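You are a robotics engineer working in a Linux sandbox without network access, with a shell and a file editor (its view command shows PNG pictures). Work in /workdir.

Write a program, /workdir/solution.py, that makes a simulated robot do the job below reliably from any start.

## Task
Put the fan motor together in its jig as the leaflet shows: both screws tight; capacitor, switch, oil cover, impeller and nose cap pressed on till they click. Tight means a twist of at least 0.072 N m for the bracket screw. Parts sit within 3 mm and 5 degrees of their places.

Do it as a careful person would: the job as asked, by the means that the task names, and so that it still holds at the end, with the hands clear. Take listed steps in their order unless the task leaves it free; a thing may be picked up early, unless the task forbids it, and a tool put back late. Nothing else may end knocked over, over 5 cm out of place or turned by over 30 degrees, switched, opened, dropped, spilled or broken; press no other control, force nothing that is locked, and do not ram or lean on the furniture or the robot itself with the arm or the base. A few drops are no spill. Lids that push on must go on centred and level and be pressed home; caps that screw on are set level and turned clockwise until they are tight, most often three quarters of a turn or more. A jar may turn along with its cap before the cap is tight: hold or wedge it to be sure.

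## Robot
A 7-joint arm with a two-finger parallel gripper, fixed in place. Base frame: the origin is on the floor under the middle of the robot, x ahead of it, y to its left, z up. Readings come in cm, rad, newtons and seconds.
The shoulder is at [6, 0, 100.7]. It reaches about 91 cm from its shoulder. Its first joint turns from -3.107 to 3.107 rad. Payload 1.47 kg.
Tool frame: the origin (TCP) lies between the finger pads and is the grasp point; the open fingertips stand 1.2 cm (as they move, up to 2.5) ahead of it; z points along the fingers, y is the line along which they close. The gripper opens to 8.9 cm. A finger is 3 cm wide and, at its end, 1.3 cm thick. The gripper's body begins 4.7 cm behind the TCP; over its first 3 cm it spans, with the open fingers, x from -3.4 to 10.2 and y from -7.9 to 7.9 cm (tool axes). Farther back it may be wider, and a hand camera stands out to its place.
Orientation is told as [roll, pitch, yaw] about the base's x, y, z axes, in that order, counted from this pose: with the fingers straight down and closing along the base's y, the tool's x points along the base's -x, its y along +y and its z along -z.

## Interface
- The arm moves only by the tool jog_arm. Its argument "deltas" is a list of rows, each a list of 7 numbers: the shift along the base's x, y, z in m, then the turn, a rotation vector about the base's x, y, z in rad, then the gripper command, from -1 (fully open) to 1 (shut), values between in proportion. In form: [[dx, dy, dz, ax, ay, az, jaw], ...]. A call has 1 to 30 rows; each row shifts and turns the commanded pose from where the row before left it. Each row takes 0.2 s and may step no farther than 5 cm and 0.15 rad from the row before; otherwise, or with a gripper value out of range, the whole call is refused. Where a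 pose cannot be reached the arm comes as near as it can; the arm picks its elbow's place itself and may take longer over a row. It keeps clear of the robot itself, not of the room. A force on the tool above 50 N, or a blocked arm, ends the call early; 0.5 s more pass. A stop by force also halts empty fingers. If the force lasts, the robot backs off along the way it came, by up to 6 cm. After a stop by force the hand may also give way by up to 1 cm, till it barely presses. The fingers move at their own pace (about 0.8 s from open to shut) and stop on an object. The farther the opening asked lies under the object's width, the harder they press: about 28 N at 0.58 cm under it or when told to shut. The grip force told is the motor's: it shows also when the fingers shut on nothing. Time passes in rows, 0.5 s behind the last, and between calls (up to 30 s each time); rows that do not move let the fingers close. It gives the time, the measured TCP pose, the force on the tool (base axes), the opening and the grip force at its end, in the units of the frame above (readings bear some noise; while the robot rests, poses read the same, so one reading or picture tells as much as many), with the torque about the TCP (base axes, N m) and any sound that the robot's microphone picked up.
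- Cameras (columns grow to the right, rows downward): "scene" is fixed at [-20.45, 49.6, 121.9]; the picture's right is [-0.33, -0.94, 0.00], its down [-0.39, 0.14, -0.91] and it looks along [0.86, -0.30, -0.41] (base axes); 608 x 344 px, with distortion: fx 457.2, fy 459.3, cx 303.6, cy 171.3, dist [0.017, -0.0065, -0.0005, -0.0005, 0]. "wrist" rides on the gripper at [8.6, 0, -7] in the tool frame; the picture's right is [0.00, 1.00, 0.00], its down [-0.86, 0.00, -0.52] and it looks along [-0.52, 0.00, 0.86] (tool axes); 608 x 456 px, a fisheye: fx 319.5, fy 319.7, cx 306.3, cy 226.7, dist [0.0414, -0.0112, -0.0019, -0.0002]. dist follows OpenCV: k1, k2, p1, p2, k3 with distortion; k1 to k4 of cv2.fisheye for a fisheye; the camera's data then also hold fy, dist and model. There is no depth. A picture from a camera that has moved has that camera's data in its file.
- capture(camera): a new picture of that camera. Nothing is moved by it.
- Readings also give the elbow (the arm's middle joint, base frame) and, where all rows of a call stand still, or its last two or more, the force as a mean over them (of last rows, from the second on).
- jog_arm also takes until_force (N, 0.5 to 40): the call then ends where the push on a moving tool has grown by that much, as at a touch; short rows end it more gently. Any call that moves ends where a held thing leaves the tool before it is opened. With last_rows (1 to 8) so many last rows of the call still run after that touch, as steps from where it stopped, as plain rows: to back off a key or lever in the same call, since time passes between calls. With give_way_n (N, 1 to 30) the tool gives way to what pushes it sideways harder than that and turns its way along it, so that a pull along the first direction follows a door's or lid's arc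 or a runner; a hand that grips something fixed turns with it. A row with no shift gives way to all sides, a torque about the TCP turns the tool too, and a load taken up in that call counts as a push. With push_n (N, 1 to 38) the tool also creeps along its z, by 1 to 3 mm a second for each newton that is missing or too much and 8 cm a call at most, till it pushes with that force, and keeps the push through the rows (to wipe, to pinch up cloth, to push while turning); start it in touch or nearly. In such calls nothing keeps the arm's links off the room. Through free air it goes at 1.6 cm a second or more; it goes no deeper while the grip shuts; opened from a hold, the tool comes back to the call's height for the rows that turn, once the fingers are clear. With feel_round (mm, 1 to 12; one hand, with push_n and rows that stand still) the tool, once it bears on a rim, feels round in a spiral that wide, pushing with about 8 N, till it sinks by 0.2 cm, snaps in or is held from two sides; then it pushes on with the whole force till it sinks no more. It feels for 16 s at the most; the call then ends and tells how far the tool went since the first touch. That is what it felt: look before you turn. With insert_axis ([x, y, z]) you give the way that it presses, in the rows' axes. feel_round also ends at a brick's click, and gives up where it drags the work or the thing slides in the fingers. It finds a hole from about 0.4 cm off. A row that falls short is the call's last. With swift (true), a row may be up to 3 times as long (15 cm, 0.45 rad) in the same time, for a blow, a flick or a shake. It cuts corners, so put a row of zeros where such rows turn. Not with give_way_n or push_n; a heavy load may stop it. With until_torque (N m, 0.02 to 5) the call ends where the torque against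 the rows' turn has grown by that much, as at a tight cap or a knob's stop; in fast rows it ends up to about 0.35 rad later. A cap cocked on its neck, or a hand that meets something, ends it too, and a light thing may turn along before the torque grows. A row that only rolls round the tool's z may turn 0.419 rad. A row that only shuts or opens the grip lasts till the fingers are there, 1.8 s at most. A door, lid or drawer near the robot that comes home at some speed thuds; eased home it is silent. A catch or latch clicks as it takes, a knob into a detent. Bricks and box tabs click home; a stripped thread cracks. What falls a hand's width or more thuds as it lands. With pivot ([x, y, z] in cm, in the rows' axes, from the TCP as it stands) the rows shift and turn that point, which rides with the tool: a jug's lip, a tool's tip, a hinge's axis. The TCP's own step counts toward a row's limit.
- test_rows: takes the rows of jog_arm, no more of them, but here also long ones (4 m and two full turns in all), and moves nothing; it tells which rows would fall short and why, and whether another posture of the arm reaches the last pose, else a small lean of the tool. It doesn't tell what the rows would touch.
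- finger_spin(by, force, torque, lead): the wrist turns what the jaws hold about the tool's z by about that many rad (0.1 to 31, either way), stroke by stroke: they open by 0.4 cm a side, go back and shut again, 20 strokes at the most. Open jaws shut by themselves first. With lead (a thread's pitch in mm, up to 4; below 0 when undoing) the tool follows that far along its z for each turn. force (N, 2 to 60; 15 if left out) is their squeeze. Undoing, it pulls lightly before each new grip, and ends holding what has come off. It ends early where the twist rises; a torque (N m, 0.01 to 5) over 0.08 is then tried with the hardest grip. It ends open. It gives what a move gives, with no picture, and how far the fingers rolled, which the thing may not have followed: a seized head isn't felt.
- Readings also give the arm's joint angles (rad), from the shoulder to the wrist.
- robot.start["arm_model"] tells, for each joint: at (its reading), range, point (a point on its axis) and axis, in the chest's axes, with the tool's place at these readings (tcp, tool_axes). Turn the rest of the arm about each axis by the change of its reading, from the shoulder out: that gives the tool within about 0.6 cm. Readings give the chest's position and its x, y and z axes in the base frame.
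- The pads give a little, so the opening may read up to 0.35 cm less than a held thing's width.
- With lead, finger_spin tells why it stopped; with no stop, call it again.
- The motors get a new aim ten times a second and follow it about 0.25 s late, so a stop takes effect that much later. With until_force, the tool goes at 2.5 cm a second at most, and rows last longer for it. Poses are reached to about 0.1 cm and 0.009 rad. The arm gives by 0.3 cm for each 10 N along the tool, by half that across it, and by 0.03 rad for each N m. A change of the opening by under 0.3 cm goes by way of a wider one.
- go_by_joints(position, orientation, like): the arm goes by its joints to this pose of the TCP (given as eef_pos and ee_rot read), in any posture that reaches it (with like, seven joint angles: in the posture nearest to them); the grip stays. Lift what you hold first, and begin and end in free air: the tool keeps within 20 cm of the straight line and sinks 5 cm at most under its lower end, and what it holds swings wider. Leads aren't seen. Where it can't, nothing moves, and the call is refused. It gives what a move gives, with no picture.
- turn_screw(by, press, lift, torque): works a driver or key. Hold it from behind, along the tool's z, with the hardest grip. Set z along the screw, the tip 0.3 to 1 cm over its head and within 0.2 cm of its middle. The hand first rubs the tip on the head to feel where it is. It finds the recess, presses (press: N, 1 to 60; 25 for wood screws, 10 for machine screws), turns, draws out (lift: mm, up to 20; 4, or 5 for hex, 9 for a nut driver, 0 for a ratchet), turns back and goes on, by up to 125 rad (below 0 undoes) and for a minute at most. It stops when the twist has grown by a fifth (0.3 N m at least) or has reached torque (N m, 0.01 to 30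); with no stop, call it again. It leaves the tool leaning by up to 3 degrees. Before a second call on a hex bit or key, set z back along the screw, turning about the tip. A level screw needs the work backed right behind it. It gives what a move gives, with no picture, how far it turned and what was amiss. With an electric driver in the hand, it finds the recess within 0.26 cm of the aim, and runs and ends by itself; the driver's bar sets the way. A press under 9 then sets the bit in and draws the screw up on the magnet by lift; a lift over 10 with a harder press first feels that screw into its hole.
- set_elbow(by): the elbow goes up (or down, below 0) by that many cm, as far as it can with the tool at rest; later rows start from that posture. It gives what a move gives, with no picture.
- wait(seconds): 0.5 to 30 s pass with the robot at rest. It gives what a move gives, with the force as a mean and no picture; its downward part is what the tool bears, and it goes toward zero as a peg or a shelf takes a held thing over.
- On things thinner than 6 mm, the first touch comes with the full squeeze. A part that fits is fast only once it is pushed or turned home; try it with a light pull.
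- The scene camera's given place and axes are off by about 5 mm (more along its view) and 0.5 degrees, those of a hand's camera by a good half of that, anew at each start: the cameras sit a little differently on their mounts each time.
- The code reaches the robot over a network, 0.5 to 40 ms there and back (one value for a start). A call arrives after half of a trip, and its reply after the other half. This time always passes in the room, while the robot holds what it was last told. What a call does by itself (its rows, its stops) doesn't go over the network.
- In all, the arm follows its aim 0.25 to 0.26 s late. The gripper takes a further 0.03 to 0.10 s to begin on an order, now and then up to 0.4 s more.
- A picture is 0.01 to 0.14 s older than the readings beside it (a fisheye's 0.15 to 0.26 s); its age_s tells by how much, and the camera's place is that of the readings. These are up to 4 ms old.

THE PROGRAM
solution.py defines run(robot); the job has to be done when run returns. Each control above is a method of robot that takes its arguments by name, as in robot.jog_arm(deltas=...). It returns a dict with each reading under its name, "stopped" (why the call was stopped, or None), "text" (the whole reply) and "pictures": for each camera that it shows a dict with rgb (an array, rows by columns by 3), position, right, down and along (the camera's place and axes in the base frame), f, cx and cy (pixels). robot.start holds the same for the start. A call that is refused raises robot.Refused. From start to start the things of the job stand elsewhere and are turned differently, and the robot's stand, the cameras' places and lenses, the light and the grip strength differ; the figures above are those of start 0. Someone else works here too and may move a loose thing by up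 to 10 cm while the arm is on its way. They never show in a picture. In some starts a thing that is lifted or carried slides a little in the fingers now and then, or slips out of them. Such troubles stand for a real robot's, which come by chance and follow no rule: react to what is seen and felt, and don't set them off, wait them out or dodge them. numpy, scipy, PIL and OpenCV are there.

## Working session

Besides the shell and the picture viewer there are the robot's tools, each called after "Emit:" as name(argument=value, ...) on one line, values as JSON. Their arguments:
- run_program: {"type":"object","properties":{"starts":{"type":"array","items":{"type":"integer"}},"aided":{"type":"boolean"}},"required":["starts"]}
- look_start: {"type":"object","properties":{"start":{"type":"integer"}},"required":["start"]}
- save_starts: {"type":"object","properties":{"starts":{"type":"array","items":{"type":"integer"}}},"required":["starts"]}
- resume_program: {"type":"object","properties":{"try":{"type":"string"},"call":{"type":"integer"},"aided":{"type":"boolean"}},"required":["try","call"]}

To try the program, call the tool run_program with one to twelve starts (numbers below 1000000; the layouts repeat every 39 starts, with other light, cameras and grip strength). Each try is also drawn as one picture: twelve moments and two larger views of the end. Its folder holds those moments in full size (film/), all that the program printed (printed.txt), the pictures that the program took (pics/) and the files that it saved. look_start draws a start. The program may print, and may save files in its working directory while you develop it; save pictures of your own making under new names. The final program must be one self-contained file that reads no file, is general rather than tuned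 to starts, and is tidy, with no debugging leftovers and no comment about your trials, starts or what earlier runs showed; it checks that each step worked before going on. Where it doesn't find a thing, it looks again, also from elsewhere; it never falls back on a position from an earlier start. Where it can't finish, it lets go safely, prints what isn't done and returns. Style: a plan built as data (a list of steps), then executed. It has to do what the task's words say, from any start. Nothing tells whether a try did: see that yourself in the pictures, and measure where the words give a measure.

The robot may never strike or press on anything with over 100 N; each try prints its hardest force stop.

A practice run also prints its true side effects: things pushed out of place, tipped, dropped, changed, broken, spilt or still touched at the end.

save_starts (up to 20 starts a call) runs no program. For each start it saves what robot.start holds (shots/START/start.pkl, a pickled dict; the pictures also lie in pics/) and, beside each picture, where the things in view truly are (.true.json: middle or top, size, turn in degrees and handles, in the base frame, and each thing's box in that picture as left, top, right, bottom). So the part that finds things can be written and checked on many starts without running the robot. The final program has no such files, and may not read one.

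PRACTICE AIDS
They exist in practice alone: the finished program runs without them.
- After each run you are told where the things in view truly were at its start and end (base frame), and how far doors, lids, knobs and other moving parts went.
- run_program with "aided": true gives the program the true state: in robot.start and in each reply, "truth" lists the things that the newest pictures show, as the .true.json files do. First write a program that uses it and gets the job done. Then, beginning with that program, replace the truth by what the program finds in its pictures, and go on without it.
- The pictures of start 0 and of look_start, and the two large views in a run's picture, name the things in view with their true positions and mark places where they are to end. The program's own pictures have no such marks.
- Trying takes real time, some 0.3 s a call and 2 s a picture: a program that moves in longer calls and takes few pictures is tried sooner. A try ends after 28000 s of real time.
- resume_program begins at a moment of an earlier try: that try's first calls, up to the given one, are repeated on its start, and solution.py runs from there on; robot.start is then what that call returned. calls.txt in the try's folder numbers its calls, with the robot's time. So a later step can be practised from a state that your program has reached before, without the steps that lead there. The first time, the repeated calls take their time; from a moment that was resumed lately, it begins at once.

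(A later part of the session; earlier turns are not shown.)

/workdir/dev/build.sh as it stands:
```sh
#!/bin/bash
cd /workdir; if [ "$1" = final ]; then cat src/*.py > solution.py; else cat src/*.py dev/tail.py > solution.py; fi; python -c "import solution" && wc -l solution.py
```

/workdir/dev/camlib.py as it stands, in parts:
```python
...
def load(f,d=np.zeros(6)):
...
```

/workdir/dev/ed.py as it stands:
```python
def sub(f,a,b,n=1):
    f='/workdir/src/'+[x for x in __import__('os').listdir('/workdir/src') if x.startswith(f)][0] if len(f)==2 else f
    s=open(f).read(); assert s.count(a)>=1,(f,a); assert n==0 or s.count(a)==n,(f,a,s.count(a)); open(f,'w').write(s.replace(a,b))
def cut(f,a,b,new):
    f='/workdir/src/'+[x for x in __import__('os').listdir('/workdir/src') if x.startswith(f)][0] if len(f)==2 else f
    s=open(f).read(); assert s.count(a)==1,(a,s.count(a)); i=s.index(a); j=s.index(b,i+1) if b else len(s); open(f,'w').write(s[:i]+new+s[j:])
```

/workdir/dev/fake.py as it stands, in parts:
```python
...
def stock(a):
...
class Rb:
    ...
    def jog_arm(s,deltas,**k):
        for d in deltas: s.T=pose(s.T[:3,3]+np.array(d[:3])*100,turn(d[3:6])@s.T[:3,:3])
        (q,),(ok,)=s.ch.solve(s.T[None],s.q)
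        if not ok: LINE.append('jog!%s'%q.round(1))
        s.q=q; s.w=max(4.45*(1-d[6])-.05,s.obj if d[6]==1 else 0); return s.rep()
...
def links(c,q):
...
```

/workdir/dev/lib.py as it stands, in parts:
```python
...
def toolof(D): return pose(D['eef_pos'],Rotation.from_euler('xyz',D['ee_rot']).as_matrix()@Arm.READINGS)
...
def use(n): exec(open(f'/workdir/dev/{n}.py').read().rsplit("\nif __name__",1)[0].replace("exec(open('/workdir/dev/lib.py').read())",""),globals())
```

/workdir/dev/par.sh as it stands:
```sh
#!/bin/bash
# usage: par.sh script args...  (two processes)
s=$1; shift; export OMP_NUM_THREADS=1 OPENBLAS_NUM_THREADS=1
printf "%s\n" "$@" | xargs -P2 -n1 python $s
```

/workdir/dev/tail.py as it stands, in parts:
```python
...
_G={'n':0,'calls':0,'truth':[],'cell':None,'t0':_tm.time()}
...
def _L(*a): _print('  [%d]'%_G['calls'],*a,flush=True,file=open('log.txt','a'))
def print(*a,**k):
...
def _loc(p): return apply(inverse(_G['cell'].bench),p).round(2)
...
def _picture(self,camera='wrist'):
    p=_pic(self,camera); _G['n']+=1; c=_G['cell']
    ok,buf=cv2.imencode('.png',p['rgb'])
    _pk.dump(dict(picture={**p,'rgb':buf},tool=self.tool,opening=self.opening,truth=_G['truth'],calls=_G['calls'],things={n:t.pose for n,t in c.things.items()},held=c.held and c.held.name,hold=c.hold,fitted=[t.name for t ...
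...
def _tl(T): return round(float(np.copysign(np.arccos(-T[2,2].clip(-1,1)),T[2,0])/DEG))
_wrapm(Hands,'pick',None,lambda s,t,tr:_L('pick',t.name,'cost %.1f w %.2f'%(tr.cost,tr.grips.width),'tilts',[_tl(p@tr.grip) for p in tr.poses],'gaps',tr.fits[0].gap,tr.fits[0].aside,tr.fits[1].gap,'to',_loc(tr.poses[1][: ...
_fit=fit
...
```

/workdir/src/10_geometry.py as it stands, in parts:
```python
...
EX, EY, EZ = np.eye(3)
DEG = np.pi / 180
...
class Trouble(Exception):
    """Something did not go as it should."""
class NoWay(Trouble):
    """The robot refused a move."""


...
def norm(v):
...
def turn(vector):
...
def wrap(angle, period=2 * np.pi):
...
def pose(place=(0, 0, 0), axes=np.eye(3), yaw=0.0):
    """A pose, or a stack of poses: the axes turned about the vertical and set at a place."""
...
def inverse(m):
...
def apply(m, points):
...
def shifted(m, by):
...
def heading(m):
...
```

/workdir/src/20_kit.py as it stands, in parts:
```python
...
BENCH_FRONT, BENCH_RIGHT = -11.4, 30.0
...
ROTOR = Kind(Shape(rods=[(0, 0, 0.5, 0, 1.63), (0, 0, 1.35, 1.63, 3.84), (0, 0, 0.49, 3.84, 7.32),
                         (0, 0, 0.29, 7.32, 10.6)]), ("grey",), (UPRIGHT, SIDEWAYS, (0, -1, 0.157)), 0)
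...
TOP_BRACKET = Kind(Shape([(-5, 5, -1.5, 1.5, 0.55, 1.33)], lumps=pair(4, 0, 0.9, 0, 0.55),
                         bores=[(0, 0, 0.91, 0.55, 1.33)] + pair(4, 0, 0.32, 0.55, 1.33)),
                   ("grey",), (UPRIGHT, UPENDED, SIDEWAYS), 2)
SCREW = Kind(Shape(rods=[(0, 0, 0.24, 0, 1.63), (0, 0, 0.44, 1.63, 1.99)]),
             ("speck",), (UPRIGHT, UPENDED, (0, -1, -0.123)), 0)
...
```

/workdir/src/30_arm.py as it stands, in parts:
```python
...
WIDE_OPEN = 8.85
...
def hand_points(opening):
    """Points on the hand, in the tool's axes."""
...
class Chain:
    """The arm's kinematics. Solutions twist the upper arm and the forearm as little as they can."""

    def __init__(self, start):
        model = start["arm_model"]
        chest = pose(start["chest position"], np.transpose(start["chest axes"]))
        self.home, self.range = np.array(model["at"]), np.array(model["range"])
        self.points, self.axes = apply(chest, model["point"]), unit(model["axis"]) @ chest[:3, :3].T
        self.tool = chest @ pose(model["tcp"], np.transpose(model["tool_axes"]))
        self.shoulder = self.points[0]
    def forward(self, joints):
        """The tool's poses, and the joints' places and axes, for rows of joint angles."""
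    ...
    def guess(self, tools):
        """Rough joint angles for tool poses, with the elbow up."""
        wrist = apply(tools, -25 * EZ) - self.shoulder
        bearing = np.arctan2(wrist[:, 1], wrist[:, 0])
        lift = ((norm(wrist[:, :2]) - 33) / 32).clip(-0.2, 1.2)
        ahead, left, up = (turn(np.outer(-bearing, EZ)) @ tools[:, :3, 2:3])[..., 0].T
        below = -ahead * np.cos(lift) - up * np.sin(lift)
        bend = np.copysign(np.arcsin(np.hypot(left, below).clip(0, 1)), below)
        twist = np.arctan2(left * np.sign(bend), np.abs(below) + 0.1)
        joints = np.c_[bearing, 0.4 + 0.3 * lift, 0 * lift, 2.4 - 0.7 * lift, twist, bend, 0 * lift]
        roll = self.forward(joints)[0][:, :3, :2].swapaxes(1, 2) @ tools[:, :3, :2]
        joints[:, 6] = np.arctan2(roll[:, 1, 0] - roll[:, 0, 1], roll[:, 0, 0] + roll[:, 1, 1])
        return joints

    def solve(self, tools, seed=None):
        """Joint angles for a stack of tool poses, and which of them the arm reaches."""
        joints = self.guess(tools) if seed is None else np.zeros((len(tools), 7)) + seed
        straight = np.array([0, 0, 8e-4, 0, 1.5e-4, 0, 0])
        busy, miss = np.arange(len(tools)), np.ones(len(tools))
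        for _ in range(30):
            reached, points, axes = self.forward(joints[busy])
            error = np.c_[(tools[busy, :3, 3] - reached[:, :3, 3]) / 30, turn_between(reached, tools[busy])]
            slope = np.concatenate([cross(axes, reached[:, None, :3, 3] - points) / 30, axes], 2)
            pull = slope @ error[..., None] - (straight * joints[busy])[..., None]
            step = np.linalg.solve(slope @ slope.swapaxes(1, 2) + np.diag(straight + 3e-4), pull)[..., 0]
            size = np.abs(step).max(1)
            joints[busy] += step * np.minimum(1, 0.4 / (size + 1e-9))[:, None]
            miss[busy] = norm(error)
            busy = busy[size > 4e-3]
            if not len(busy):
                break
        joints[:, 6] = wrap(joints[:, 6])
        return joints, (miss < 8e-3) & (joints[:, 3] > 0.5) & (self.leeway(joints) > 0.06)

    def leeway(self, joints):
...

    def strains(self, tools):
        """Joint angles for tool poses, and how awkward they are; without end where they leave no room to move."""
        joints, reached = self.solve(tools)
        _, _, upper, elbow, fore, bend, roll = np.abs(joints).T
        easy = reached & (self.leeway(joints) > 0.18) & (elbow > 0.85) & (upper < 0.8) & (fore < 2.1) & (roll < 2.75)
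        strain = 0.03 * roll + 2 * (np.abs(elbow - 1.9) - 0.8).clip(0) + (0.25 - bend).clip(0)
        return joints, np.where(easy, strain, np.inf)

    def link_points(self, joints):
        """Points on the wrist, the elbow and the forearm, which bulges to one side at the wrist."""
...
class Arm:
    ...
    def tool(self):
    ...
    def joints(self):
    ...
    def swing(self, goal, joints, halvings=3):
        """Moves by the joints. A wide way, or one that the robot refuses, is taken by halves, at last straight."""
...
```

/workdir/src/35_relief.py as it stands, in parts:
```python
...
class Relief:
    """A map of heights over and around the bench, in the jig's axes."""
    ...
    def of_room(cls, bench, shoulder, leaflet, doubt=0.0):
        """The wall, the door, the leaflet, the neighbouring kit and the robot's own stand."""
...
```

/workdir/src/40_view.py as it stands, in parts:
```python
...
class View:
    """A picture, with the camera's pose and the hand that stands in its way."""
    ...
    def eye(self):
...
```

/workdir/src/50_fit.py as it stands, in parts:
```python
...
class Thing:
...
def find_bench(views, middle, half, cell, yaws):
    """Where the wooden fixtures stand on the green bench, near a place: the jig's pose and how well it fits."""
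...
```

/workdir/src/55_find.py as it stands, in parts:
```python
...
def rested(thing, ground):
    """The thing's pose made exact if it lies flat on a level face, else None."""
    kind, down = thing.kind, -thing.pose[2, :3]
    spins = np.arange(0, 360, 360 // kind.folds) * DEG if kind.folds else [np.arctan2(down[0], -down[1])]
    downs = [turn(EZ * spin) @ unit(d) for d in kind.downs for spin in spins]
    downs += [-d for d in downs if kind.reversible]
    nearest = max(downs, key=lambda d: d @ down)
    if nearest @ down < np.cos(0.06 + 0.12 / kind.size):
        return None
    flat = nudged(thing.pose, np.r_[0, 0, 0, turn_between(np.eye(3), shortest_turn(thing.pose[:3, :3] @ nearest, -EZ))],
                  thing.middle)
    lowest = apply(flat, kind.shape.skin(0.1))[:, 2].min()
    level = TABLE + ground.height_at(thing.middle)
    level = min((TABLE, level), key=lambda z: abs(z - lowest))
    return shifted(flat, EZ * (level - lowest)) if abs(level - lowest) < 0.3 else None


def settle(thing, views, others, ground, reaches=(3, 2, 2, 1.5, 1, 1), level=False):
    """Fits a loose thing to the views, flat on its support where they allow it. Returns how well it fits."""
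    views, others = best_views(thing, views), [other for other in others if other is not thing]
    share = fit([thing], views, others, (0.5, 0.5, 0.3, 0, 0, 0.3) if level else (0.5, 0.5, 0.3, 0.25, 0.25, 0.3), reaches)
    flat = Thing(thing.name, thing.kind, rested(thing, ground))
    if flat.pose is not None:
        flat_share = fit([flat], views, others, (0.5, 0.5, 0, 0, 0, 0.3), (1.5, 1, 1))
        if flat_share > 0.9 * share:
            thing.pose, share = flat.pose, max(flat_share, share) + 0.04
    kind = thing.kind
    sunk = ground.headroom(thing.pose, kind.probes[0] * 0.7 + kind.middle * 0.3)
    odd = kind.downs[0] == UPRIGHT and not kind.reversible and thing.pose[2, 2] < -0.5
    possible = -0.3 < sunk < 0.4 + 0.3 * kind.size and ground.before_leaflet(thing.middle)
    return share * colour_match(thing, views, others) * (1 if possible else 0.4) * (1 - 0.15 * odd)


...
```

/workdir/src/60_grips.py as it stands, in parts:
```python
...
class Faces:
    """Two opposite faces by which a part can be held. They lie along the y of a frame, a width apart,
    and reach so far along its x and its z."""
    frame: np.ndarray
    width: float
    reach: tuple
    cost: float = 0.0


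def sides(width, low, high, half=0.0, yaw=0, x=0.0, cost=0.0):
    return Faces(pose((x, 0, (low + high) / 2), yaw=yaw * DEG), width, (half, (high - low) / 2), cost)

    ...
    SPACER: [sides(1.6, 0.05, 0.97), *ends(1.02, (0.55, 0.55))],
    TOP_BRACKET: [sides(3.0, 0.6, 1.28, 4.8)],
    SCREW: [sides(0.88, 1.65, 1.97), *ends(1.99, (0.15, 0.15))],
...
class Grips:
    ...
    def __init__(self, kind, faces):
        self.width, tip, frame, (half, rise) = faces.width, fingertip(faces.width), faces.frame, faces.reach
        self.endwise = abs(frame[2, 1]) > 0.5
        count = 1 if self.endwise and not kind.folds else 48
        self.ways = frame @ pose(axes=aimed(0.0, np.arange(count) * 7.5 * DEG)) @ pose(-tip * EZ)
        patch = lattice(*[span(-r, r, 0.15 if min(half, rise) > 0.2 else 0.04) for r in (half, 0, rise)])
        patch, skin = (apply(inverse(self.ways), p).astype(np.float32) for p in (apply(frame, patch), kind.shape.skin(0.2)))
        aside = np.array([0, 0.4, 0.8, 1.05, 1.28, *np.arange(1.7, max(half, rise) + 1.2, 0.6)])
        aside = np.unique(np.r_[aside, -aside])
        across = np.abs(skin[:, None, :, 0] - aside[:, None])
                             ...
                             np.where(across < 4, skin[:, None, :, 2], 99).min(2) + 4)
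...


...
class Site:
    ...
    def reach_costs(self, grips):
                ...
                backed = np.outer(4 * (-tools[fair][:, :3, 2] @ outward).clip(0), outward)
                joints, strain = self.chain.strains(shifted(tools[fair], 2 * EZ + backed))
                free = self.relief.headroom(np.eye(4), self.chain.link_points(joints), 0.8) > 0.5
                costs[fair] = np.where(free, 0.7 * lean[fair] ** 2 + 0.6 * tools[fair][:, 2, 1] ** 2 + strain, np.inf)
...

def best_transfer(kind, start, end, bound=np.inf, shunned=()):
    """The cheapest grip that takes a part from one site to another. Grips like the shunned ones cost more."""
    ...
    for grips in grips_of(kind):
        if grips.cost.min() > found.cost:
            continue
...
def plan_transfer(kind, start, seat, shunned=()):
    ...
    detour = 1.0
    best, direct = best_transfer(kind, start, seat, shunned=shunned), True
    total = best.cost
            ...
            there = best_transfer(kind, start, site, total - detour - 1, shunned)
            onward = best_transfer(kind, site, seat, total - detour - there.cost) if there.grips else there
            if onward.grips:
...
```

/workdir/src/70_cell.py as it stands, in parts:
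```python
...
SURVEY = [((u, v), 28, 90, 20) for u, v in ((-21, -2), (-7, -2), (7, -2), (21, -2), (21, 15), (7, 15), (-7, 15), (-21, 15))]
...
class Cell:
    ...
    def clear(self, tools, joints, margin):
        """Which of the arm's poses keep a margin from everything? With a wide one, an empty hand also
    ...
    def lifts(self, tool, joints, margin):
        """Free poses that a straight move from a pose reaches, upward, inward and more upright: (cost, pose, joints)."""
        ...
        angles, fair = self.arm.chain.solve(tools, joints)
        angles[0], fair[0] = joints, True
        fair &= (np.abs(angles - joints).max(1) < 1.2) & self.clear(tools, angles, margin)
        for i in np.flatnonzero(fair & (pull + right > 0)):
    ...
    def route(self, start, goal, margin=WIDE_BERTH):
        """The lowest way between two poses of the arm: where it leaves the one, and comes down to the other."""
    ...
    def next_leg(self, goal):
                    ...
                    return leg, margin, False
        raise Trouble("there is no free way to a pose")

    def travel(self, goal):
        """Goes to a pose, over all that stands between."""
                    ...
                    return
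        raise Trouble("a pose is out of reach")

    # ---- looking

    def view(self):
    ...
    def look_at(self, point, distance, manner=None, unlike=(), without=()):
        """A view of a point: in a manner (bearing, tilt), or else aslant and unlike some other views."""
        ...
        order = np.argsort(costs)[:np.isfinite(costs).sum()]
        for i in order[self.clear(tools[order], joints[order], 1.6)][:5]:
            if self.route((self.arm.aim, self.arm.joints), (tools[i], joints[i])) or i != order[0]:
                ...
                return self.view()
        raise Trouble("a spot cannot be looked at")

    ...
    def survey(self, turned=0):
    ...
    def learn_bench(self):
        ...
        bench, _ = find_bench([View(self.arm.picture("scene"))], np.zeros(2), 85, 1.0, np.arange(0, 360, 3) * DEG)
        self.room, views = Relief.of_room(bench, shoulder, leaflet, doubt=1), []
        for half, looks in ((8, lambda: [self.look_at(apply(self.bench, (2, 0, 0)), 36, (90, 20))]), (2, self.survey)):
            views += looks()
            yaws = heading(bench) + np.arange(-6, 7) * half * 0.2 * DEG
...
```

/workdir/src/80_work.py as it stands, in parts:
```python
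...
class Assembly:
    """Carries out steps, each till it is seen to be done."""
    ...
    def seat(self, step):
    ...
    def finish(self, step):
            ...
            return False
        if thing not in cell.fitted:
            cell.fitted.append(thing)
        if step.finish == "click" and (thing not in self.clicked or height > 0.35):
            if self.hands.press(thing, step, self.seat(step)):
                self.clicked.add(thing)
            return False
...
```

```bash
cd /workdir && cat > tmp/e1.py <<'E'
exec(open('/workdir/dev/ed.py').read())
cut('70',"        for i in order[self.clear(tools[order], joints[order], 1.6)][:5]:","        raise Trouble(\"a spot cannot",
'''        order, here = order[self.clear(tools[order], joints[order], 1.6)][:24], (self.arm.aim, self.arm.joints)
        for i in [*filter(lambda i: self.route(here, (tools[i], joints[i])), order[:2]), *order[::3]][:6]:
            with suppress(NoWay):
                self.travel(tools[i])
                return self.view()
''')
E
cat > tmp/t1.py <<'E'
exec(open('/workdir/dev/lib.py').read()); use('fake')
for a in ['037_start8','20','13']:
    S=stock(a); r=Rb(S['start']); A=Assembly(r); c=A.cell
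    c.room=Relief.of_room(S['bench'],c.arm.chain.shoulder,S['leaflet']); c.things={n:Thing(n,KINDS[n],p) for n,p in S['things'].items()}
    print(a,'shoulder in bench',apply(inverse(c.bench),c.arm.chain.shoulder),S['leaflet'])
    for n,t in c.things.items(): print('  ',n,apply(inverse(c.bench),t.middle).round(1),'r %.1f'%norm((t.middle-c.arm.chain.shoulder)[:2]),'tilt %.0f yaw %.0f'%(np.arccos(t.pose[2,2].clip(-1,1))/DEG,wrap(heading(t.pose)-heading(c.bench))/DEG))
E
python tmp/t1.py
```

```text
037_start8 shoulder in bench [-10.732 -54.75   26.7  ] (np.float64(25.800000000000082), np.float64(0.015000000000000124), np.float64(-1.0))
   jig [0.  0.  0.7] r 55.8 tilt 0 yaw 0
   holder [17.5 10.   1.1] r 70.6 tilt 0 yaw -0
   strip [16.5  4.3  0.6] r 65.0 tilt 0 yaw 0
   impeller [-2.5 16.5  0.7] r 71.7 tilt 0 yaw 0
   oil cover [18.5 -4.6  0.6] r 58.0 tilt 0 yaw -2
   spacer [ -4.7 -10.3   0.5] r 44.9 tilt 0 yaw 11
   foot bracket [-15.4  -3.8   1. ] r 51.2 tilt 0 yaw 101
   screwdriver [12.2 18.5  1.9] r 76.8 tilt 92 yaw 92
   stator [-16.5  10.3   1.8] r 65.3 tilt 0 yaw -180
   top bracket [-24.7  20.1   0.8] r 76.1 tilt 0 yaw 28
   rotor [8.4 5.6 3.8] r 63.3 tilt 0 yaw 59
   flanged bush [26.4  8.3  1. ] r 73.2 tilt 0 yaw -47
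   plain bush [-15.7   4.8   0.8] r 59.7 tilt 0 yaw -49
   switch [15.  -4.   0.8] r 56.9 tilt 90 yaw 52
   capacitor [ 7.2 -8.9  0.7] r 49.2 tilt 90 yaw -66
   nose cap [-6.6  7.7  0.8] r 62.5 tilt 0 yaw -34
   second screw [-4.  -6.7  1.3] r 48.5 tilt 0 yaw -39
   first screw [16.2  6.2  1.3] r 66.6 tilt 0 yaw -153
20 shoulder in bench [ -5.7   -54.834  26.69 ] (np.float64(25.300000000000075), np.float64(0.030000000000000138), np.float64(-1.0))
   jig [0.  0.  0.7] r 55.1 tilt 0 yaw 0
   holder [17.5 10.   1.1] r 68.9 tilt 0 yaw -0
   strip [16.5  4.3  0.6] r 63.2 tilt 0 yaw 0
   impeller [-2.5 16.5  0.7] r 71.4 tilt 0 yaw -120
   oil cover [28.2 -6.7  0.6] r 58.9 tilt 0 yaw 113
   spacer [28.   5.6  0.5] r 69.2 tilt 0 yaw 110
   foot bracket [-19.3  -1.5   1. ] r 55.0 tilt 0 yaw -8
   stator [-16.8  10.1   1.8] r 65.9 tilt 0 yaw 172
   top bracket [-21.2  17.6   0.8] r 74.0 tilt 0 yaw -163
   rotor [8.2 5.5 3.8] r 61.9 tilt 0 yaw -73
   flanged bush [19.  -3.1  1. ] r 57.3 tilt 0 yaw -91
   plain bush [-10.8  -7.9   0.8] r 47.3 tilt 0 yaw -75
   switch [10.8 -1.6  0.7] r 55.7 tilt 90 yaw -174
   capacitor [22.9 -7.8  0.7] r 55.0 tilt 90 yaw 178
   nose cap [ 7.5 13.5  1. ] r 69.6 tilt 5 yaw -97
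   first screw [-8.7 -1.2  1.3] r 53.7 tilt 0 yaw -116
   second screw [21.8  1.9  1.3] r 63.0 tilt 0 yaw 125
   screwdriver [11.1 17.9  1.5] r 74.7 tilt 90 yaw 90
13 shoulder in bench [  4.228 -54.752  26.7  ] (np.float64(25.400000000000077), np.float64(1.1102230246251565e-16), np.float64(0.0))
   jig [0.  0.  0.7] r 54.9 tilt 0 yaw 0
   holder [17.5 10.   1.1] r 66.1 tilt 0 yaw -0
   strip [16.5  4.3  0.6] r 60.3 tilt 0 yaw -0
   impeller [-4.2 17.3  0.7] r 72.5 tilt 0 yaw -121
   oil cover [24.1  1.3  0.6] r 59.4 tilt 0 yaw -56
   spacer [10.6 -1.8  0.5] r 53.3 tilt 0 yaw 39
   foot bracket [-26.  -1.   1.] r 61.6 tilt 0 yaw -157
   stator [-17.1  13.1   1.8] r 71.2 tilt 0 yaw 176
   top bracket [-26.5  22.4   0.8] r 83.0 tilt 0 yaw 101
   rotor [-14.6   0.    3.8] r 57.9 tilt 0 yaw -119
   flanged bush [10.4 -6.7  1. ] r 48.4 tilt 0 yaw 25
   plain bush [-10.7  -5.3   0.8] r 51.6 tilt 0 yaw 21
   switch [20.2 -6.6  0.7] r 50.7 tilt 90 yaw -168
   capacitor [-3.5 10.1  0.7] r 65.3 tilt 90 yaw -163
   nose cap [18.7 -3.8  1. ] r 53.0 tilt 2 yaw 21
   first screw [6.9 7.  1.3] r 61.8 tilt 0 yaw -52
   second screw [16.7 13.1  1.3] r 69.0 tilt 8 yaw 157
   screwdriver [12.  21.5  1.5] r 76.7 tilt 90 yaw 90
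```

```bash
cd /workdir && ls shots | wc -l; ls shots/8 shots/8/pics; python - <<'E'
import json,glob,numpy as np
d=json.load(open(glob.glob('shots/8/pics/*scene*.true.json')[0]))
print(str(d)[:900])
E
```

```text
39
shots/8:
pics
start.pkl

shots/8/pics:
000_scene.json
000_scene.png
000_scene.true.json
000_wrist.json
000_wrist.png
000_wrist.true.json
{'time_s': 0.0, 'things': [{'name': 'motor foot bracket', 'centre': [38.7, 39.4, 76.8], 'size': [10.0, 11.0, 5.6], 'yaw': 56.0, 'tilt': 0, 'foot_top_z': [74.0, 79.6], 'box': [257, 242, 316, 295]}, {'name': 'plain bush', 'centre': [44.6, 45.6, 74.8], 'size': [1.8, 1.8, 1.6], 'yaw': 158.0, 'tilt': 0, 'foot_top_z': [74.0, 75.6], 'box': [247, 249, 257, 262]}, {'name': 'wound stator', 'centre': [48.0, 50.1, 75.8], 'size': [9.9, 5.6, 3.6], 'yaw': -45.0, 'tilt': 0, 'foot_top_z': [74.0, 77.6], 'box': [209, 228, 250, 259]}, {'name': 'rotor', 'centre': [62.2, 29.1, 79.3], 'size': [2.7, 2.7, 10.6], 'yaw': -148.0, 'tilt': 0, 'foot_top_z': [74.0, 84.6], 'box': [320, 170, 332, 212]}, {'name': 'shaft spacer', 'centre': [41.7, 27.1, 74.5], 'size': [1.6, 1.6, 1.0], 'yaw': -61.0, 'tilt': 0, 'foot_top_z': [74.0, 75.0], 'box': [344, 257, 353, 266]}, {'name': 'motor top bracket', 'centre': [49.1, 62.8, 74.6]
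```

```bash
cd /workdir && python - <<'E'
import json,glob,numpy as np
np.set_printoptions(suppress=True,precision=1)
for s in range(39):
    T={}
    for f in glob.glob(f'shots/{s}/pics/*.true.json'):
        for t in json.load(open(f))['things']:
            T[t['name']+(str(np.round(t['centre'][0])) if 'bracket screw' in t['name'] else '')]=t
    o=[]
    for n,t in T.items():
        c=np.array(t['centre']); r=np.hypot(c[0]-6,c[1]); b=np.degrees(np.arctan2(c[1],c[0]-6))
        if n=='motor top bracket': o.insert(0,'top r%.0f off%.0f'%(r,abs((t['yaw']-b+90)%180-90)))
        if any(k in n for k in('rotor','bracket screw','bush','spacer','oil cover','nose cap','stator','impeller','motor top','motor foot')) and t.get('tilt',0)>6: o.append('%s t%d'%(n[:13],t['tilt']))
        if any(k in n for k in('switch','capacitor')) and abs(t.get('tilt',0)-90)>4: o.append('%s t%d'%(n[:13],t['tilt']))
    print(s,len(T),' | '.join(o))
E
```

```text
0 14 top r64 off3
1 13 top r68 off39 | rotor t90
2 13 top r76 off61
3 15 top r67 off60
4 16 top r64 off66 | rotor t83
5 12 top r62 off57
6 16 top r67 off12 | bracket screw t81 | speed switch t76
7 15 top r62 off59
8 14 top r76 off73
9 16 top r77 off13
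10 16 top r66 off85
11 16 top r65 off71
12 14 top r55 off81
13 13 top r83 off11
14 16 top r67 off89
15 16 top r62 off76
16 14 top r49 off4 | rotor t86 | speed switch t66
17 14 top r75 off13
18 16 top r64 off15 | speed switch t11
19 16 top r75 off86
20 14 top r74 off85
21 14 top r71 off71
22 15 top r67 off75 | speed switch t30
23 13 top r69 off78
24 13 top r68 off86
25 14 top r75 off57
26 16 top r75 off87
27 16 top r69 off82
28 16 top r67 off88
29 14 top r65 off84 | run capacitor t101
30 15 top r72 off80
31 15 top r73 off77
32 16 top r74 off84
33 16 top r63 off0
34 15 top r65 off76
35 15 top r66 off59
36 16 top r65 off86
37 13 top r68 off17 | run capacitor t41
38 16 top r73 off81
```

```bash
cd /workdir && cat > tmp/e1.py <<'E'
exec(open('/workdir/dev/ed.py').read())
cut('70',"        for i in order[self.clear(tools[order], joints[order], 1.6)][:5]:","        raise Trouble(\"a spot cannot",
'''        order, here = order[self.clear(tools[order], joints[order], 1.6)], (self.arm.aim, self.arm.joints)
        for i in [next((i for i in order[:3] if self.route(here, (tools[i], joints[i]))), None), *order[:20:4]]:
            if i is not None:
                with suppress(NoWay):
                    self.travel(tools[i])
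                    return self.view()
''')
sub('70','raise Trouble("there is no free way to a pose")','raise NoWay("there is no free way to a pose")')
sub('70','raise Trouble("a pose is out of reach")','raise NoWay("a pose is out of reach")')
sub('10','"""The robot refused a move."""','"""A move cannot be made."""')
sub('60','''    cost: float = 0.0


def sides''','''    cost: float = 0.0
    rough: bool = False         # good for moving the part, not for fitting it


def sides''')
sub('60',"    TOP_BRACKET: [sides(3.0, 0.6, 1.28, 4.8)],","""    TOP_BRACKET: [sides(3.0, 0.6, 1.28, 4.8)] + [Faces(pose(0.97 * EZ, turn(roll * DEG * EX)), 3.08, (4.8, 0.1), 1.0, True)
                                                 for roll in (-14, -11, 11, 14)],""")
sub('60',"self.endwise = abs(frame[2, 1]) > 0.5","self.endwise, self.rough = abs(frame[2, 1]) > 0.5, faces.rough")
sub('60',"def best_transfer(kind, start, end, bound=np.inf, shunned=()):","def best_transfer(kind, start, end, bound=np.inf, shunned=(), exact=False):")
sub('60',"        if grips.cost.min() > found.cost:","        if grips.cost.min() > found.cost or (exact and grips.rough):")
sub('60',"best_transfer(kind, start, seat, shunned=shunned), True","best_transfer(kind, start, seat, shunned=shunned, exact=True), True")
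sub('60',"best_transfer(kind, site, seat, total - detour - there.cost) if","best_transfer(kind, site, seat, total - detour - there.cost, exact=True) if")
sub('30',"(elbow > 0.85)","(elbow > 0.72)")
sub('30',"2 * (np.abs(elbow - 1.9) - 0.8).clip(0)","2 * (np.abs(elbow - 1.9) - 0.8).clip(0) + 4 * (0.9 - elbow).clip(0)")
E
python tmp/e1.py && dev/par.sh dev/fake.py 037_start8 20 2 1
```

```text
037_start8 102s swit>spare c0.7 t7/7 g0.60/0.60 | swit>spare c4.2 t68/-23 g100.60/0.60 | capa c3.9 t-22/68 g-14.70/0.60 | top >spare c2.4 t13/13 g0.60/0.60
20 103s swit>spare c0.6 t-8/-8 g0.60/0.60 | swit>spare c4.5 t68/-23 g100.35/0.60 | capa>spare c0.8 t0/0 g0.60/0.60 | top >spare c1.9 t-11/11 g0.60/0.60
1 50s swit>spare c2.3 t0/-0 g100.35/0.60 | capa>spare c0.5 t-0/-0 g0.60/0.60 | jog![ 0.4  0.1  0.   2.9 -0.4 -0.4 -3. ] | roto>spare c0.7 t7/8 g0.60/0.60 | hubTraceback (most recent call last):
  File "/workdir/dev/fake.py", line 66, in <module>
    if __name__=='__main__': dry(sys.argv[1])
                             ~~~^^^^^^^^^^^^^
  File "/workdir/dev/fake.py", line 53, in dry
    c.survey()
    ~~~~~~~~^^
  File "/workdir/src/70_cell.py", line 150, in survey
    return [self.look_at(apply(self.bench, (*spot, 0)), distance, (bearing + turned, tilt))
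            ~~~~~~~~~~~~^^^^^^^^^^^^^^^^^^^^^^^^^^^^^^^^^^^^^^^^^^^^^^^^^^^^^^^^^^^^^^^^^^^
  File "/workdir/src/70_cell.py", line 141, in look_at
    raise Trouble("a spot cannot be looked at")
Trouble: a spot cannot be looked at
```

```bash
cd /workdir && cat > tmp/t1.py <<'E'
exec(open('/workdir/dev/lib.py').read()); use('fake')
S=stock('2'); r=Rb(S['start']); r.obj=0; A=Assembly(r); c=A.cell
c.room=Relief.of_room(S['bench'],c.arm.chain.shoulder,S['leaflet']); c.things={n:Thing(n,KINDS[n],p) for n,p in S['things'].items()}
print('shoulder',apply(inverse(c.bench),c.arm.chain.shoulder),'tool',apply(inverse(c.bench),c.arm.tool[:3,3]),c.arm.joints,links(c,c.arm.joints))
c.view=lambda:None
for spot, distance, bearing, tilt in SURVEY:
    try: c.look_at(apply(c.bench, (*spot, 0)), distance, (bearing, tilt)); print(spot,'ok',c.arm.joints,apply(inverse(c.bench),c.arm.tool[:3,3]))
    except Trouble as e:
        print(spot,e,len(c.lifts(c.arm.aim,c.arm.joints,1.2)),len(c.lifts(c.arm.aim,c.arm.joints,.6))); break
for s in range(39):
    st=pickle.load(open(f'shots/{s}/start.pkl','rb')); T=[t for t in json.load(open(f'shots/{s}/pics/000_scene.true.json'))['things'] if 'jig' in t['name']]
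    if T:
        B=pose((*T[0]['centre'][:2],74),yaw=T[0]['yaw']*DEG); print(s,apply(inverse(B),st['eef_pos']).round(0),apply(inverse(B),np.array([6.,0,100])).round(0)[:2],T[0]['yaw'],np.round(st['joint angles'],1))
E
python tmp/t1.py
```

```text
shoulder [  4.167 -54.708  26.7  ] tool [ 22.373 -36.06   26.33 ] [ 0.82  -0.955 -0.565  2.546 -0.454  1.478 -2.627] [  7.7 -76.   47.2] [ 20.3 -43.4  51. ] [ 22.4 -36.1  41.4]
(-21, -2) a spot cannot be looked at 0 0
```

```bash
cd /workdir && cat > tmp/t1.py <<'E'
exec(open('/workdir/dev/lib.py').read()); use('fake')
S=stock('2'); r=Rb(S['start']); r.obj=0; A=Assembly(r); c=A.cell
c.room=Relief.of_room(S['bench'],c.arm.chain.shoulder,S['leaflet']); c.things={n:Thing(n,KINDS[n],p) for n,p in S['things'].items()}
T=c.arm.tool; P=apply(inverse(c.bench)@T,hand_points(8.9)); print(P.max(0),P.min(0)); print(apply(inverse(c.bench),c.arm.chain.link_points(c.arm.joints[None])[0]).max(0))
print([t['name'] for t in json.load(open(f'shots/2/pics/000_scene.true.json'))['things']])
for s in range(39):
    st=pickle.load(open(f'shots/{s}/start.pkl','rb')); T=[t for t in json.load(open(f'shots/{s}/pics/000_scene.true.json'))['things'] if 'screwdriver' in t['name']]
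    B,m=find_bench([View(st['pictures']['scene'])], np.zeros(2), 85, 1.0, np.arange(0, 360, 3) * DEG); ch=Chain(st)
    P=apply(inverse(B)@toolof(st),hand_points(8.9)); L=apply(inverse(B),ch.link_points(np.array([st['joint angles']]))[0])
    print(s,'%.2f'%m,apply(inverse(B),st['eef_pos']).round(0),apply(inverse(B),np.array([6.,0,100])).round(0)[:2],'%.0f'%(heading(B)/DEG),'umax %.0f %.0f'%(P[:,0].max(),L[:,0].max()),np.round(st['joint angles'],1))
E
python tmp/t1.py
```

```text
[ 29.303 -29.13   54.33 ] [ 12.545 -45.889  25.13 ]
[ 30.727 -37.737  58.208]
['motor foot bracket', 'plain bush', 'wound stator', 'rotor', 'shaft spacer', 'motor top bracket', 'flanged bush', 'run capacitor', 'bracket screw', 'speed switch', 'oil cover', 'fan impeller', 'nose cap']
0 2.92 [ 18. -34.  27.] [-16. -54.] -45 umax 25 19 [-0.7 -0.3  0.4  2.2  0.1  1.2  2.8]
1 2.74 [  1. -15.  34.] [-10. -45.] -42 umax 7 10 [ 1.  -0.6 -0.4  2.2 -0.2  1.5 -2.4]
2 2.88 [ 20. -38.  26.] [  1. -55.] -42 umax 27 28 [ 0.8 -1.  -0.6  2.5 -0.5  1.5 -2.6]
3 2.93 [ 5. -3. 32.] [ -2. -44.] -42 umax 12 14 [ 0.7 -0.2 -0.1  2.  -0.   1.4 -2.5]
4 2.63 [-24.  -6.  30.] [ -6. -45.] -45 umax -17 -1 [ 1.2 -0.2  0.   2.   0.   1.3 -1.9]
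5 2.60 [ 22. -34.  25.] [ -8. -49.] -45 umax 29 20 [-1.2 -0.7  0.7  2.4  0.4  1.3  2.4]
6 2.82 [-8. -8. 25.] [ -5. -54.] -42 umax -1 4 [ 0.9 -0.   0.   2.   0.   1.2 -2.2]
7 2.98 [ 19. -14.  32.] [ -3. -39.] -42 umax 26 29 [ 1.3 -0.9 -0.8  2.2 -0.6  1.6 -2.4]
8 2.85 [  9. -17.  26.] [-11. -54.] -45 umax 16 19 [ 1.7 -0.6 -1.2  2.1 -0.5  1.3 -2.4]
9 2.62 [-14.  -2.  33.] [-14. -51.] -45 umax -7 -3 [ 0.8  0.   0.   1.7 -0.   1.4 -2.4]
10 3.23 [-13.   6.  31.] [-25. -44.] 0 umax -7 -4 [ 1.3  0.1  0.   1.6  0.   1.4 -1.8]
11 2.91 [-15.   3.  32.] [ -3. -44.] -45 umax -8 1 [ 1.   0.   0.   1.8  0.   1.4 -2.1]
12 2.80 [ 16. -16.  32.] [-18. -39.] -42 umax 23 16 [-0.7 -0.3  0.5  2.   0.1  1.4  2.9]
13 2.69 [ 30. -28.  35.] [  8. -54.] -45 umax 37 37 [ 0.7 -0.6 -0.5  2.1 -0.2  1.5 -2.8]
14 3.00 [-6. -1. 28.] [ -1. -45.] -45 umax 1 7 [ 0.9 -0.1  0.   2.   0.   1.2 -2.2]
15 2.72 [-20.   3.  31.] [ -5. -41.] -42 umax -14 -1 [ 1.1 -0.1  0.1  1.9  0.   1.3 -2. ]
16 2.68 [-1. -5. 33.] [-12. -49.] -42 umax 5 7 [ 0.6 -0.1 -0.   1.8  0.   1.4 -2.6]
17 2.84 [ 22. -20.  34.] [ -4. -52.] -90 umax 30 26 [-0.6 -0.2 -0.   1.9 -0.   1.4  2.5]
18 2.93 [-1. -0. 31.] [ -6. -49.] -42 umax 6 9 [ 0.7  0.   0.   1.8 -0.   1.3 -2.4]
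19 2.75 [-21. -19.  34.] [ -4. -53.] -45 umax -14 4 [ 1.2 -0.3  0.   2.   0.   1.4 -1.9]
20 1.69 [ 12. -14.  33.] [ -6. -54.] -42 umax 19 22 [ 1.7 -0.4 -1.1  1.9 -0.4  1.5 -2.4]
21 2.82 [ 19. -25.  33.] [ -3. -49.] -42 umax 26 29 [ 1.3 -0.9 -0.8  2.2 -0.6  1.6 -2.5]
22 2.91 [13. -8. 28.] [ -5. -45.] -45 umax 20 24 [ 1.6 -0.6 -1.   2.1 -0.5  1.4 -2.4]
23 2.81 [ 25. -31.  26.] [  8. -50.] -45 umax 32 34 [ 0.8 -0.9 -0.6  2.6 -0.4  1.5 -2.6]
24 3.04 [ 16. -12.  29.] [  5. -45.] -45 umax 23 26 [ 1.1 -0.5 -0.5  2.3 -0.3  1.3 -2.4]
25 2.84 [ 19. -20.  30.] [ -6. -54.] -45 umax 26 29 [ 1.6 -0.6 -1.1  2.  -0.5  1.5 -2.5]
26 3.23 [-22. -11.  28.] [ -9. -54.] -45 umax -15 -4 [ 1.1 -0.1  0.   2.   0.   1.2 -2.1]
27 3.11 [-31.  -8.  29.] [-21. -47.] -132 umax -22 -16 [-0.7 -0.2  0.2  2.1  0.1  1.3  2.6]
28 2.73 [-26.  -9.  31.] [ -4. -47.] -90 umax -18 2 [ 0.8 -0.2 -0.3  2.  -0.   1.3 -2.6]
29 2.87 [ -0. -12.  29.] [-14. -43.] -42 umax 7 10 [ 1.1 -0.6 -0.5  2.3 -0.3  1.3 -2.4]
30 2.87 [ 16. -13.  27.] [ -5. -48.] -42 umax 23 26 [ 1.7 -0.7 -1.1  2.1 -0.6  1.4 -2.3]
31 2.86 [-32. -19.  35.] [ -8. -54.] -42 umax -25 -2 [ 1.4 -0.2  0.   1.9  0.   1.4 -1.7]
32 2.70 [-7. -6. 29.] [-18. -53.] -42 umax -1 1 [ 0.6  0.   0.   1.8  0.   1.3 -2.5]
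33 3.04 [-34.  -4.  30.] [-13. -49.] -45 umax -27 -10 [ 1.2  0.   0.1  1.8 -0.   1.3 -1.9]
34 2.96 [ 4. -1. 29.] [ -5. -45.] -45 umax 11 13 [ 0.6 -0.1 -0.   2.   0.   1.3 -2.6]
35 2.90 [-5. -2. 29.] [ -1. -45.] -45 umax 2 8 [ 0.9 -0.2  0.   2.   0.   1.3 -2.3]
36 2.76 [-4.  5. 31.] [ -4. -44.] -45 umax 2 6 [ 0.8  0.   0.   1.8 -0.   1.3 -2.4]
37 2.83 [  2. -14.  31.] [ -5. -54.] -45 umax 9 12 [ 0.8 -0.2 -0.2  2.1 -0.   1.3 -2.5]
38 2.82 [-11. -12.  32.] [ -3. -52.] -90 umax -3 19 [ 1.6 -0.7 -1.   2.  -0.6  1.6 -2.4]
```

View /workdir/shots/2/pics/000_scene.png

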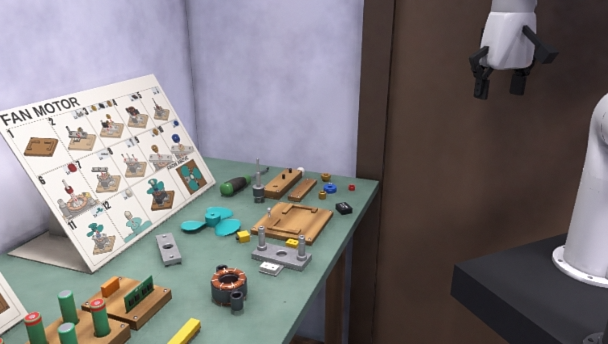

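```bash
cd /workdir && cat > tmp/e1.py <<'E'
exec(open('/workdir/dev/ed.py').read())
sub('70','''    # ---- looking
''','''    def leave_door(self):
        """Turns the whole arm away from the door till it has room."""
        joints = self.arm.joints + np.outer(np.arange(0, 0.8, 0.1), np.eye(7)[0])
        tools = self.arm.chain.forward(joints)[0]
        points = np.concatenate([apply(tools, hand_points(WIDE_OPEN)), self.arm.chain.link_points(joints)], 1)
        if turned := (apply(inverse(self.bench), points)[..., 0].max(1) < BENCH_RIGHT - 8).argmax():
            self.arm.swing(tools[turned], joints[turned])

    # ---- looking
''')
sub('70','''        self.room, views = Relief.of_room(bench, shoulder, leaflet, doubt=1), []
''','''        self.room, views = Relief.of_room(bench, shoulder, leaflet, doubt=1), []
        self.leave_door()
''')
sub('70','''        angles[0], fair[0] = joints, True
''','''        fair &= self.arm.chain.leeway(angles) > 0.15
        angles[0], fair[0] = joints, True
''')
sub('55','if abs(level - lowest) < 0.3 else None','if abs(level - lowest) < 0.45 else None')
sub('55','if flat_share > 0.9 * share:','if flat_share > 0.78 * share:')
sub('80','''        if thing not in cell.fitted:
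            cell.fitted.append(thing)
''','''        if thing not in cell.fitted:
            cell.fitted.append(thing)
        if thing.kind is not ROTOR and height < 0.35:
            thing.pose = pose((*thing.pose[:2, 3], self.seat(step)[2, 3]), yaw=heading(thing.pose))
''')
sub('dev/fake.py','    c.survey()','    c.leave_door(); c.survey()')
E
python tmp/e1.py && dev/par.sh dev/fake.py 2 1 13 4 6 16
```

```text
1 55s swit>spare c2.3 t0/-0 g100.35/0.60 | capa>spare c0.5 t-0/-0 g0.60/0.60 | jog![ 0.4  0.1  0.   2.9 -0.4 -0.4 -3. ] | roto>spare c0.7 t7/8 g0.60/0.60 | hub
13 145s hub | nose>spare c0.7 t-2/0 g0.60/0.60 | flan>spare c0.8 t0/0 g0.60/0.60 | swit>spare c5.6 t68/-23 g108.30/0.60 | swit c2.6 t67/-23 g0.60/0.60 | capa>spare c0.6 t15/15 g0.60/0.60 | hub
4 122s swit>spare c0.5 t0/0 g0.60/0.60 | hub | capa>spare c0.8 t-8/-8 g0.60/0.60 | jog![ 0.4  0.1  0.   2.9 -0.4 -0.4 -3. ] | roto>spare c0.8 t9/-8 g0.60/0.60 | ##second screw: there is no way to take the second screw | STOP there is no way to take the second screw
16 60s swit c3.4 t-18/45 g0.35/0.60 | capa>spare c0.7 t15/15 g0.60/0.60 | roto>spare c0.8 t13/8 g0.60/0.60
6 156s swit>spare c0.8 t8/8 g0.60/0.60 | swit>spare c4.1 t68/-23 g100.60/0.60 | capa c2.7 t-23/68 g0.20/0.60 | spac c3.1 t-23/-23 g0.35/0.35 | firs c4.0 t7/90 g0.60/0.60 | ##second screw: there is no way to take the second screw | STOP there is no way to take the second screwTraceback (most recent call last):
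  File "/workdir/dev/fake.py", line 66, in <module>
    if __name__=='__main__': dry(sys.argv[1])
                             ~~~^^^^^^^^^^^^^
  File "/workdir/dev/fake.py", line 53, in dry
    c.leave_door(); c.survey()
                    ~~~~~~~~^^
  File "/workdir/src/70_cell.py", line 159, in survey
    return [self.look_at(apply(self.bench, (*spot, 0)), distance, (bearing + turned, tilt))
            ~~~~~~~~~~~~^^^^^^^^^^^^^^^^^^^^^^^^^^^^^^^^^^^^^^^^^^^^^^^^^^^^^^^^^^^^^^^^^^^
  File "/workdir/src/70_cell.py", line 150, in look_at
    raise Trouble("a spot cannot be looked at")
Trouble: a spot cannot be looked at
/workdir/src/30_arm.py:136: UserWarning: Gimbal lock detected. Setting third angle to zero since it is not possible to uniquely determine all angles.
  self.reply = getattr(self.robot, control)(**arguments)
```

```bash
cd /workdir && cat > tmp/t1.py <<'E'
exec(open('/workdir/dev/lib.py').read()); use('fake')
def mk(a):
    S=stock(a); r=Rb(S['start']); r.obj=0; A=Assembly(r); c=A.cell
    c.room=Relief.of_room(S['bench'],c.arm.chain.shoulder,S['leaflet']); c.things={n:Thing(n,KINDS[n],p) for n,p in S['things'].items()}; return A,c
A,c=mk('2'); c.leave_door()
print('tool',apply(inverse(c.bench),c.arm.tool[:3,3]),c.arm.joints,links(c,c.arm.joints))
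c.view=lambda:None
for spot, distance, bearing, tilt in SURVEY:
    try: c.look_at(apply(c.bench, (*spot, 0)), distance, (bearing, tilt)); print(spot,'ok',c.arm.joints,apply(inverse(c.bench),c.arm.tool[:3,3]))
    except Trouble as e:
        print(spot,e,len(c.lifts(c.arm.aim,c.arm.joints,1.2)),len(c.lifts(c.arm.aim,c.arm.joints,.6))); break
for a in '4','6':
    A,c=mk(a)
    for n,t in c.things.items():
        if 'screw' in n: print(a,n,apply(inverse(c.bench),t.middle).round(1),'r %.1f'%norm((t.middle-c.arm.chain.shoulder)[:2]),'axis',(inverse(c.bench)@t.pose)[:3,2])
    print([(t['centre'],t['tilt']) for D in survey(int(a))[2] for t in D['truth'] if t['name']=='bracket screw'][:6],[t.middle for n,t in c.things.items() if t.kind is SCREW])
E
python tmp/t1.py
```

```text
tool [ 22.373 -36.06   26.33 ] [ 0.82  -0.955 -0.565  2.546 -0.454  1.478 -2.627] [  7.7 -76.   47.2] [ 20.3 -43.4  51. ] [ 22.4 -36.1  41.4]
(-21, -2) a spot cannot be looked at 0 0
4 first screw [3.  7.7 1.3] r 53.2 axis [ 0. -0.  1.]
4 second screw [-5.  25.3  0.9] r 70.1 axis [-0.333  0.259 -0.907]
4 screwdriver [12.1 19.3  1.5] r 66.6 axis [ 1.    -0.022 -0.   ]
[([41.1, 24.0, 76.2], 0), ([49.3, 30.9, 75.0], 0), ([41.1, 24.0, 76.2], 0), ([49.3, 30.9, 75.0], 0), ([41.1, 24.0, 76.2], 0), ([49.3, 30.9, 75.0], 0)] [array([49.295, 30.944, 75.268]), array([56.06 , 49.116, 74.884])]
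6 first screw [21.  14.5  0.4] r 72.6 axis [-0.031  0.992  0.122]
6 second screw [21.  19.4  0.6] r 77.2 axis [ 0.936 -0.027 -0.35 ]
6 screwdriver [12.  19.8  1.5] r 75.6 axis [ 0.998 -0.067 -0.   ]
[([70.2, 33.5, 74.3], 81), ([55.8, 26.9, 74.3], 81), ([70.2, 33.5, 74.3], 81), ([55.8, 26.9, 74.3], 81), ([70.2, 33.5, 74.3], 81), ([55.8, 26.9, 74.3], 81)] [array([70.309, 33.595, 74.392]), array([73.746, 37.046, 74.639])]
```

```bash
cd /workdir && cat > tmp/e1.py <<'E'
exec(open('/workdir/dev/ed.py').read())
sub('70',"if turned := (apply(inverse(self.bench), points)[..., 0].max(1) < BENCH_RIGHT - 8).argmax():","if turned := apply(inverse(self.bench), points)[..., 0].max(1).clip(BENCH_RIGHT - 8).argmin():")
sub('dev/fake.py',"LINE.append('jog!%s'%q.round(1))","LINE.append('jog!%s %s from %s'%(q.round(2),[f.name for f in __import__('traceback').extract_stack()[-7:-2]],s.q.round(2)))")
E
python tmp/e1.py && dev/par.sh dev/fake.py 2 1
```

```text
1 51s swit>spare c2.3 t0/-0 g100.35/0.60 | capa>spare c0.5 t-0/-0 g0.60/0.60 | jog![ 0.43  0.09  0.02  2.9  -0.44 -0.39 -3.02] ['carry_out', 'fetch', 'put_on', '<lambda>', 'jog'] from [ 0.41  0.04  0.01  2.9  -0.55 -0.34 -2.93] | jog![ 0.43  0.09  0.02  2.9  -0.44 -0.39 -3.02] ['carry_out', 'fetch', 'put_on', 'let_go', 'grip'] from [ 0.43  0.09  0.02  2.9  -0.44 -0.39 -3.02] | roto>spare c0.7 t7/8 g0.60/0.60 | hub
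2 215s firs>spare c3.2 t-22/60 g0.60/0.60 | hub | swit>spare c0.7 t-0/-0 g0.60/0.60 | swit>spare c0.5 t-0/-0 g0.60/0.60 | stat>spare c0.5 t0/0 g0.60/0.60 | swit>spare c4.2 t68/-23 g100.60/0.60 | stat>spare c0.5 t0/0 g0.60/0.60 | swit>spare c0.5 t-0/-0 g0.60/0.60 | capa c3.1 t-23/68 g0.35/0.60 | hub | firs c3.6 t60/-23 g0.60/0.35 | ##second screw: there is no way to take the second screw | STOP there is no way to take the second screw
```

```bash
cd /workdir && cat > tmp/e1.py <<'E'
exec(open('/workdir/dev/ed.py').read())
sub('30','''"""The arm's kinematics. Solutions twist the upper arm and the forearm as little as they can."""''','''"""The arm's kinematics. Solutions twist the upper arm and the forearm as little as they can;
    where the last joint would meet its stop, the elbow swings to the left, away from the door."""

    ROLLS = -2.6, 2.45''')
sub('30','''        joints[:, 6] = np.arctan2(roll[:, 1, 0] - roll[:, 0, 1], roll[:, 0, 0] + roll[:, 1, 1])
''','''        roll = np.arctan2(roll[:, 1, 0] - roll[:, 0, 1], roll[:, 0, 0] + roll[:, 1, 1])
        joints[:, 6] = (roll - self.ROLLS[0]) % (2 * np.pi) + self.ROLLS[0]
''')
sub('30','''        straight = np.array([0, 0, 8e-4, 0, 1.5e-4, 0, 0])
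        busy, miss = np.arange(len(tools)), np.ones(len(tools))
''','''        busy, miss, liked = np.arange(len(tools)), np.ones(len(tools)), np.eye(7)[6] * self.ROLLS[1]
''')
sub('30','''            pull = slope @ error[..., None] - (straight * joints[busy])[..., None]
            step = np.linalg.solve(slope @ slope.swapaxes(1, 2) + np.diag(straight + 3e-4), pull)[..., 0]
''','''            springs = np.array([0, 0, 8e-4, 0, 1.5e-4, 0, 0]) + np.outer(joints[busy, 6] > self.ROLLS[1], liked) * 2e-3
            pull = slope @ error[..., None] + (springs * (liked - joints[busy]))[..., None]
            step = np.linalg.solve(slope @ slope.swapaxes(1, 2) + (springs[..., None] + 3e-4) * np.eye(7), pull)[..., 0]
''')
sub('30','''        joints[:, 6] = wrap(joints[:, 6])
''','')
sub('30',"strain = 0.03 * roll + ","strain = 0.03 * roll + upper + ")
sub('60','''                joints, strain = self.chain.strains(shifted(tools[fair], 2 * EZ + backed))
''','''                joints, strain = self.chain.strains(tools[fair])
                strain = np.maximum(strain, self.chain.strains(shifted(tools[fair], 3 * EZ + backed), joints)[1])
''')
sub('30','def strains(self, tools):','def strains(self, tools, seed=None):')
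sub('30','joints, reached = self.solve(tools)','joints, reached = self.solve(tools, seed)')
sub('dev/tail.py',"    ok,buf=cv2.imencode","""    q=self.chain.solve(self.tool[None])[0][0]
    if np.abs(q-self.joints).max()>.3 and _G['n']>1: _L('POSTURE v%d'%_G['n'],self.joints.round(1),q.round(1))
    ok,buf=cv2.imencode""")
sub('dev/tail.py',"'to',_loc(tr.poses[1][:3,3])))","'to',_loc(tr.poses[1][:3,3]),'q7',s.arm.chain.solve(np.array(tr.poses)@tr.grip)[0][:,6].round(1)))")
E
python tmp/e1.py && dev/par.sh dev/fake.py 2 1 13 20 037_start8 0
```

```text
1 68s swit>spare c2.4 t-0/-0 g100.35/0.60 | hub | capa>spare c3.0 t60/-30 g100.60/0.60 | hub | roto>spare c0.7 t7/8 g0.60/0.60 | hub
13 75s hub | swit>spare c0.5 t-0/0 g0.60/0.60 | swit c3.9 t67/-23 g0.60/0.20 | capa>spare c0.7 t15/15 g0.60/0.60 | seco c2.5 t11/8 g0.35/0.60
20 81s swit>spare c0.7 t8/8 g0.60/0.60 | swit c3.4 t67/-23 g0.60/0.20 | capa>spare c0.8 t0/0 g0.60/0.60 | top >spare c1.9 t-11/11 g0.60/0.60
2 234s firs>spare c3.6 t-30/53 g0.35/0.60 | hub | swit>spare c0.6 t0/0 g0.60/0.60 | swit c4.0 t67/-23 g0.60/0.20 | capa>spare c0.5 t-0/0 g0.60/0.60 | hub | firs c4.1 t-0/82 g0.60/0.60 | ##second screw: there is no way to take the second screw | STOP there is no way to take the second screw
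037_start8 87s swit>spare c0.7 t0/0 g0.60/0.60 | swit c3.4 t67/-23 g0.60/0.20 | capa c4.3 t-30/60 g-14.70/0.60 | top >spare c2.4 t13/13 g0.60/0.60
0 209s hub | oil >spare c0.9 t-7/-8 g0.60/0.60 | swit>spare c1.3 t23/22 g0.60/0.60 | swit c3.1 t67/-23 g0.60/0.20 | ##switch: a pose is out of reach | swit c3.7 t67/-23 g0.60/0.20 | ##switch: a pose is out of reach | swit c4.3 t67/-23 g0.60/0.20 | ##switch: a pose is out of reach | oil >spare c0.6 t0/0 g0.60/0.60 | swit>spare c0.5 t-0/-0 g0.60/0.60 | STOP the switch will not stay in its place
```

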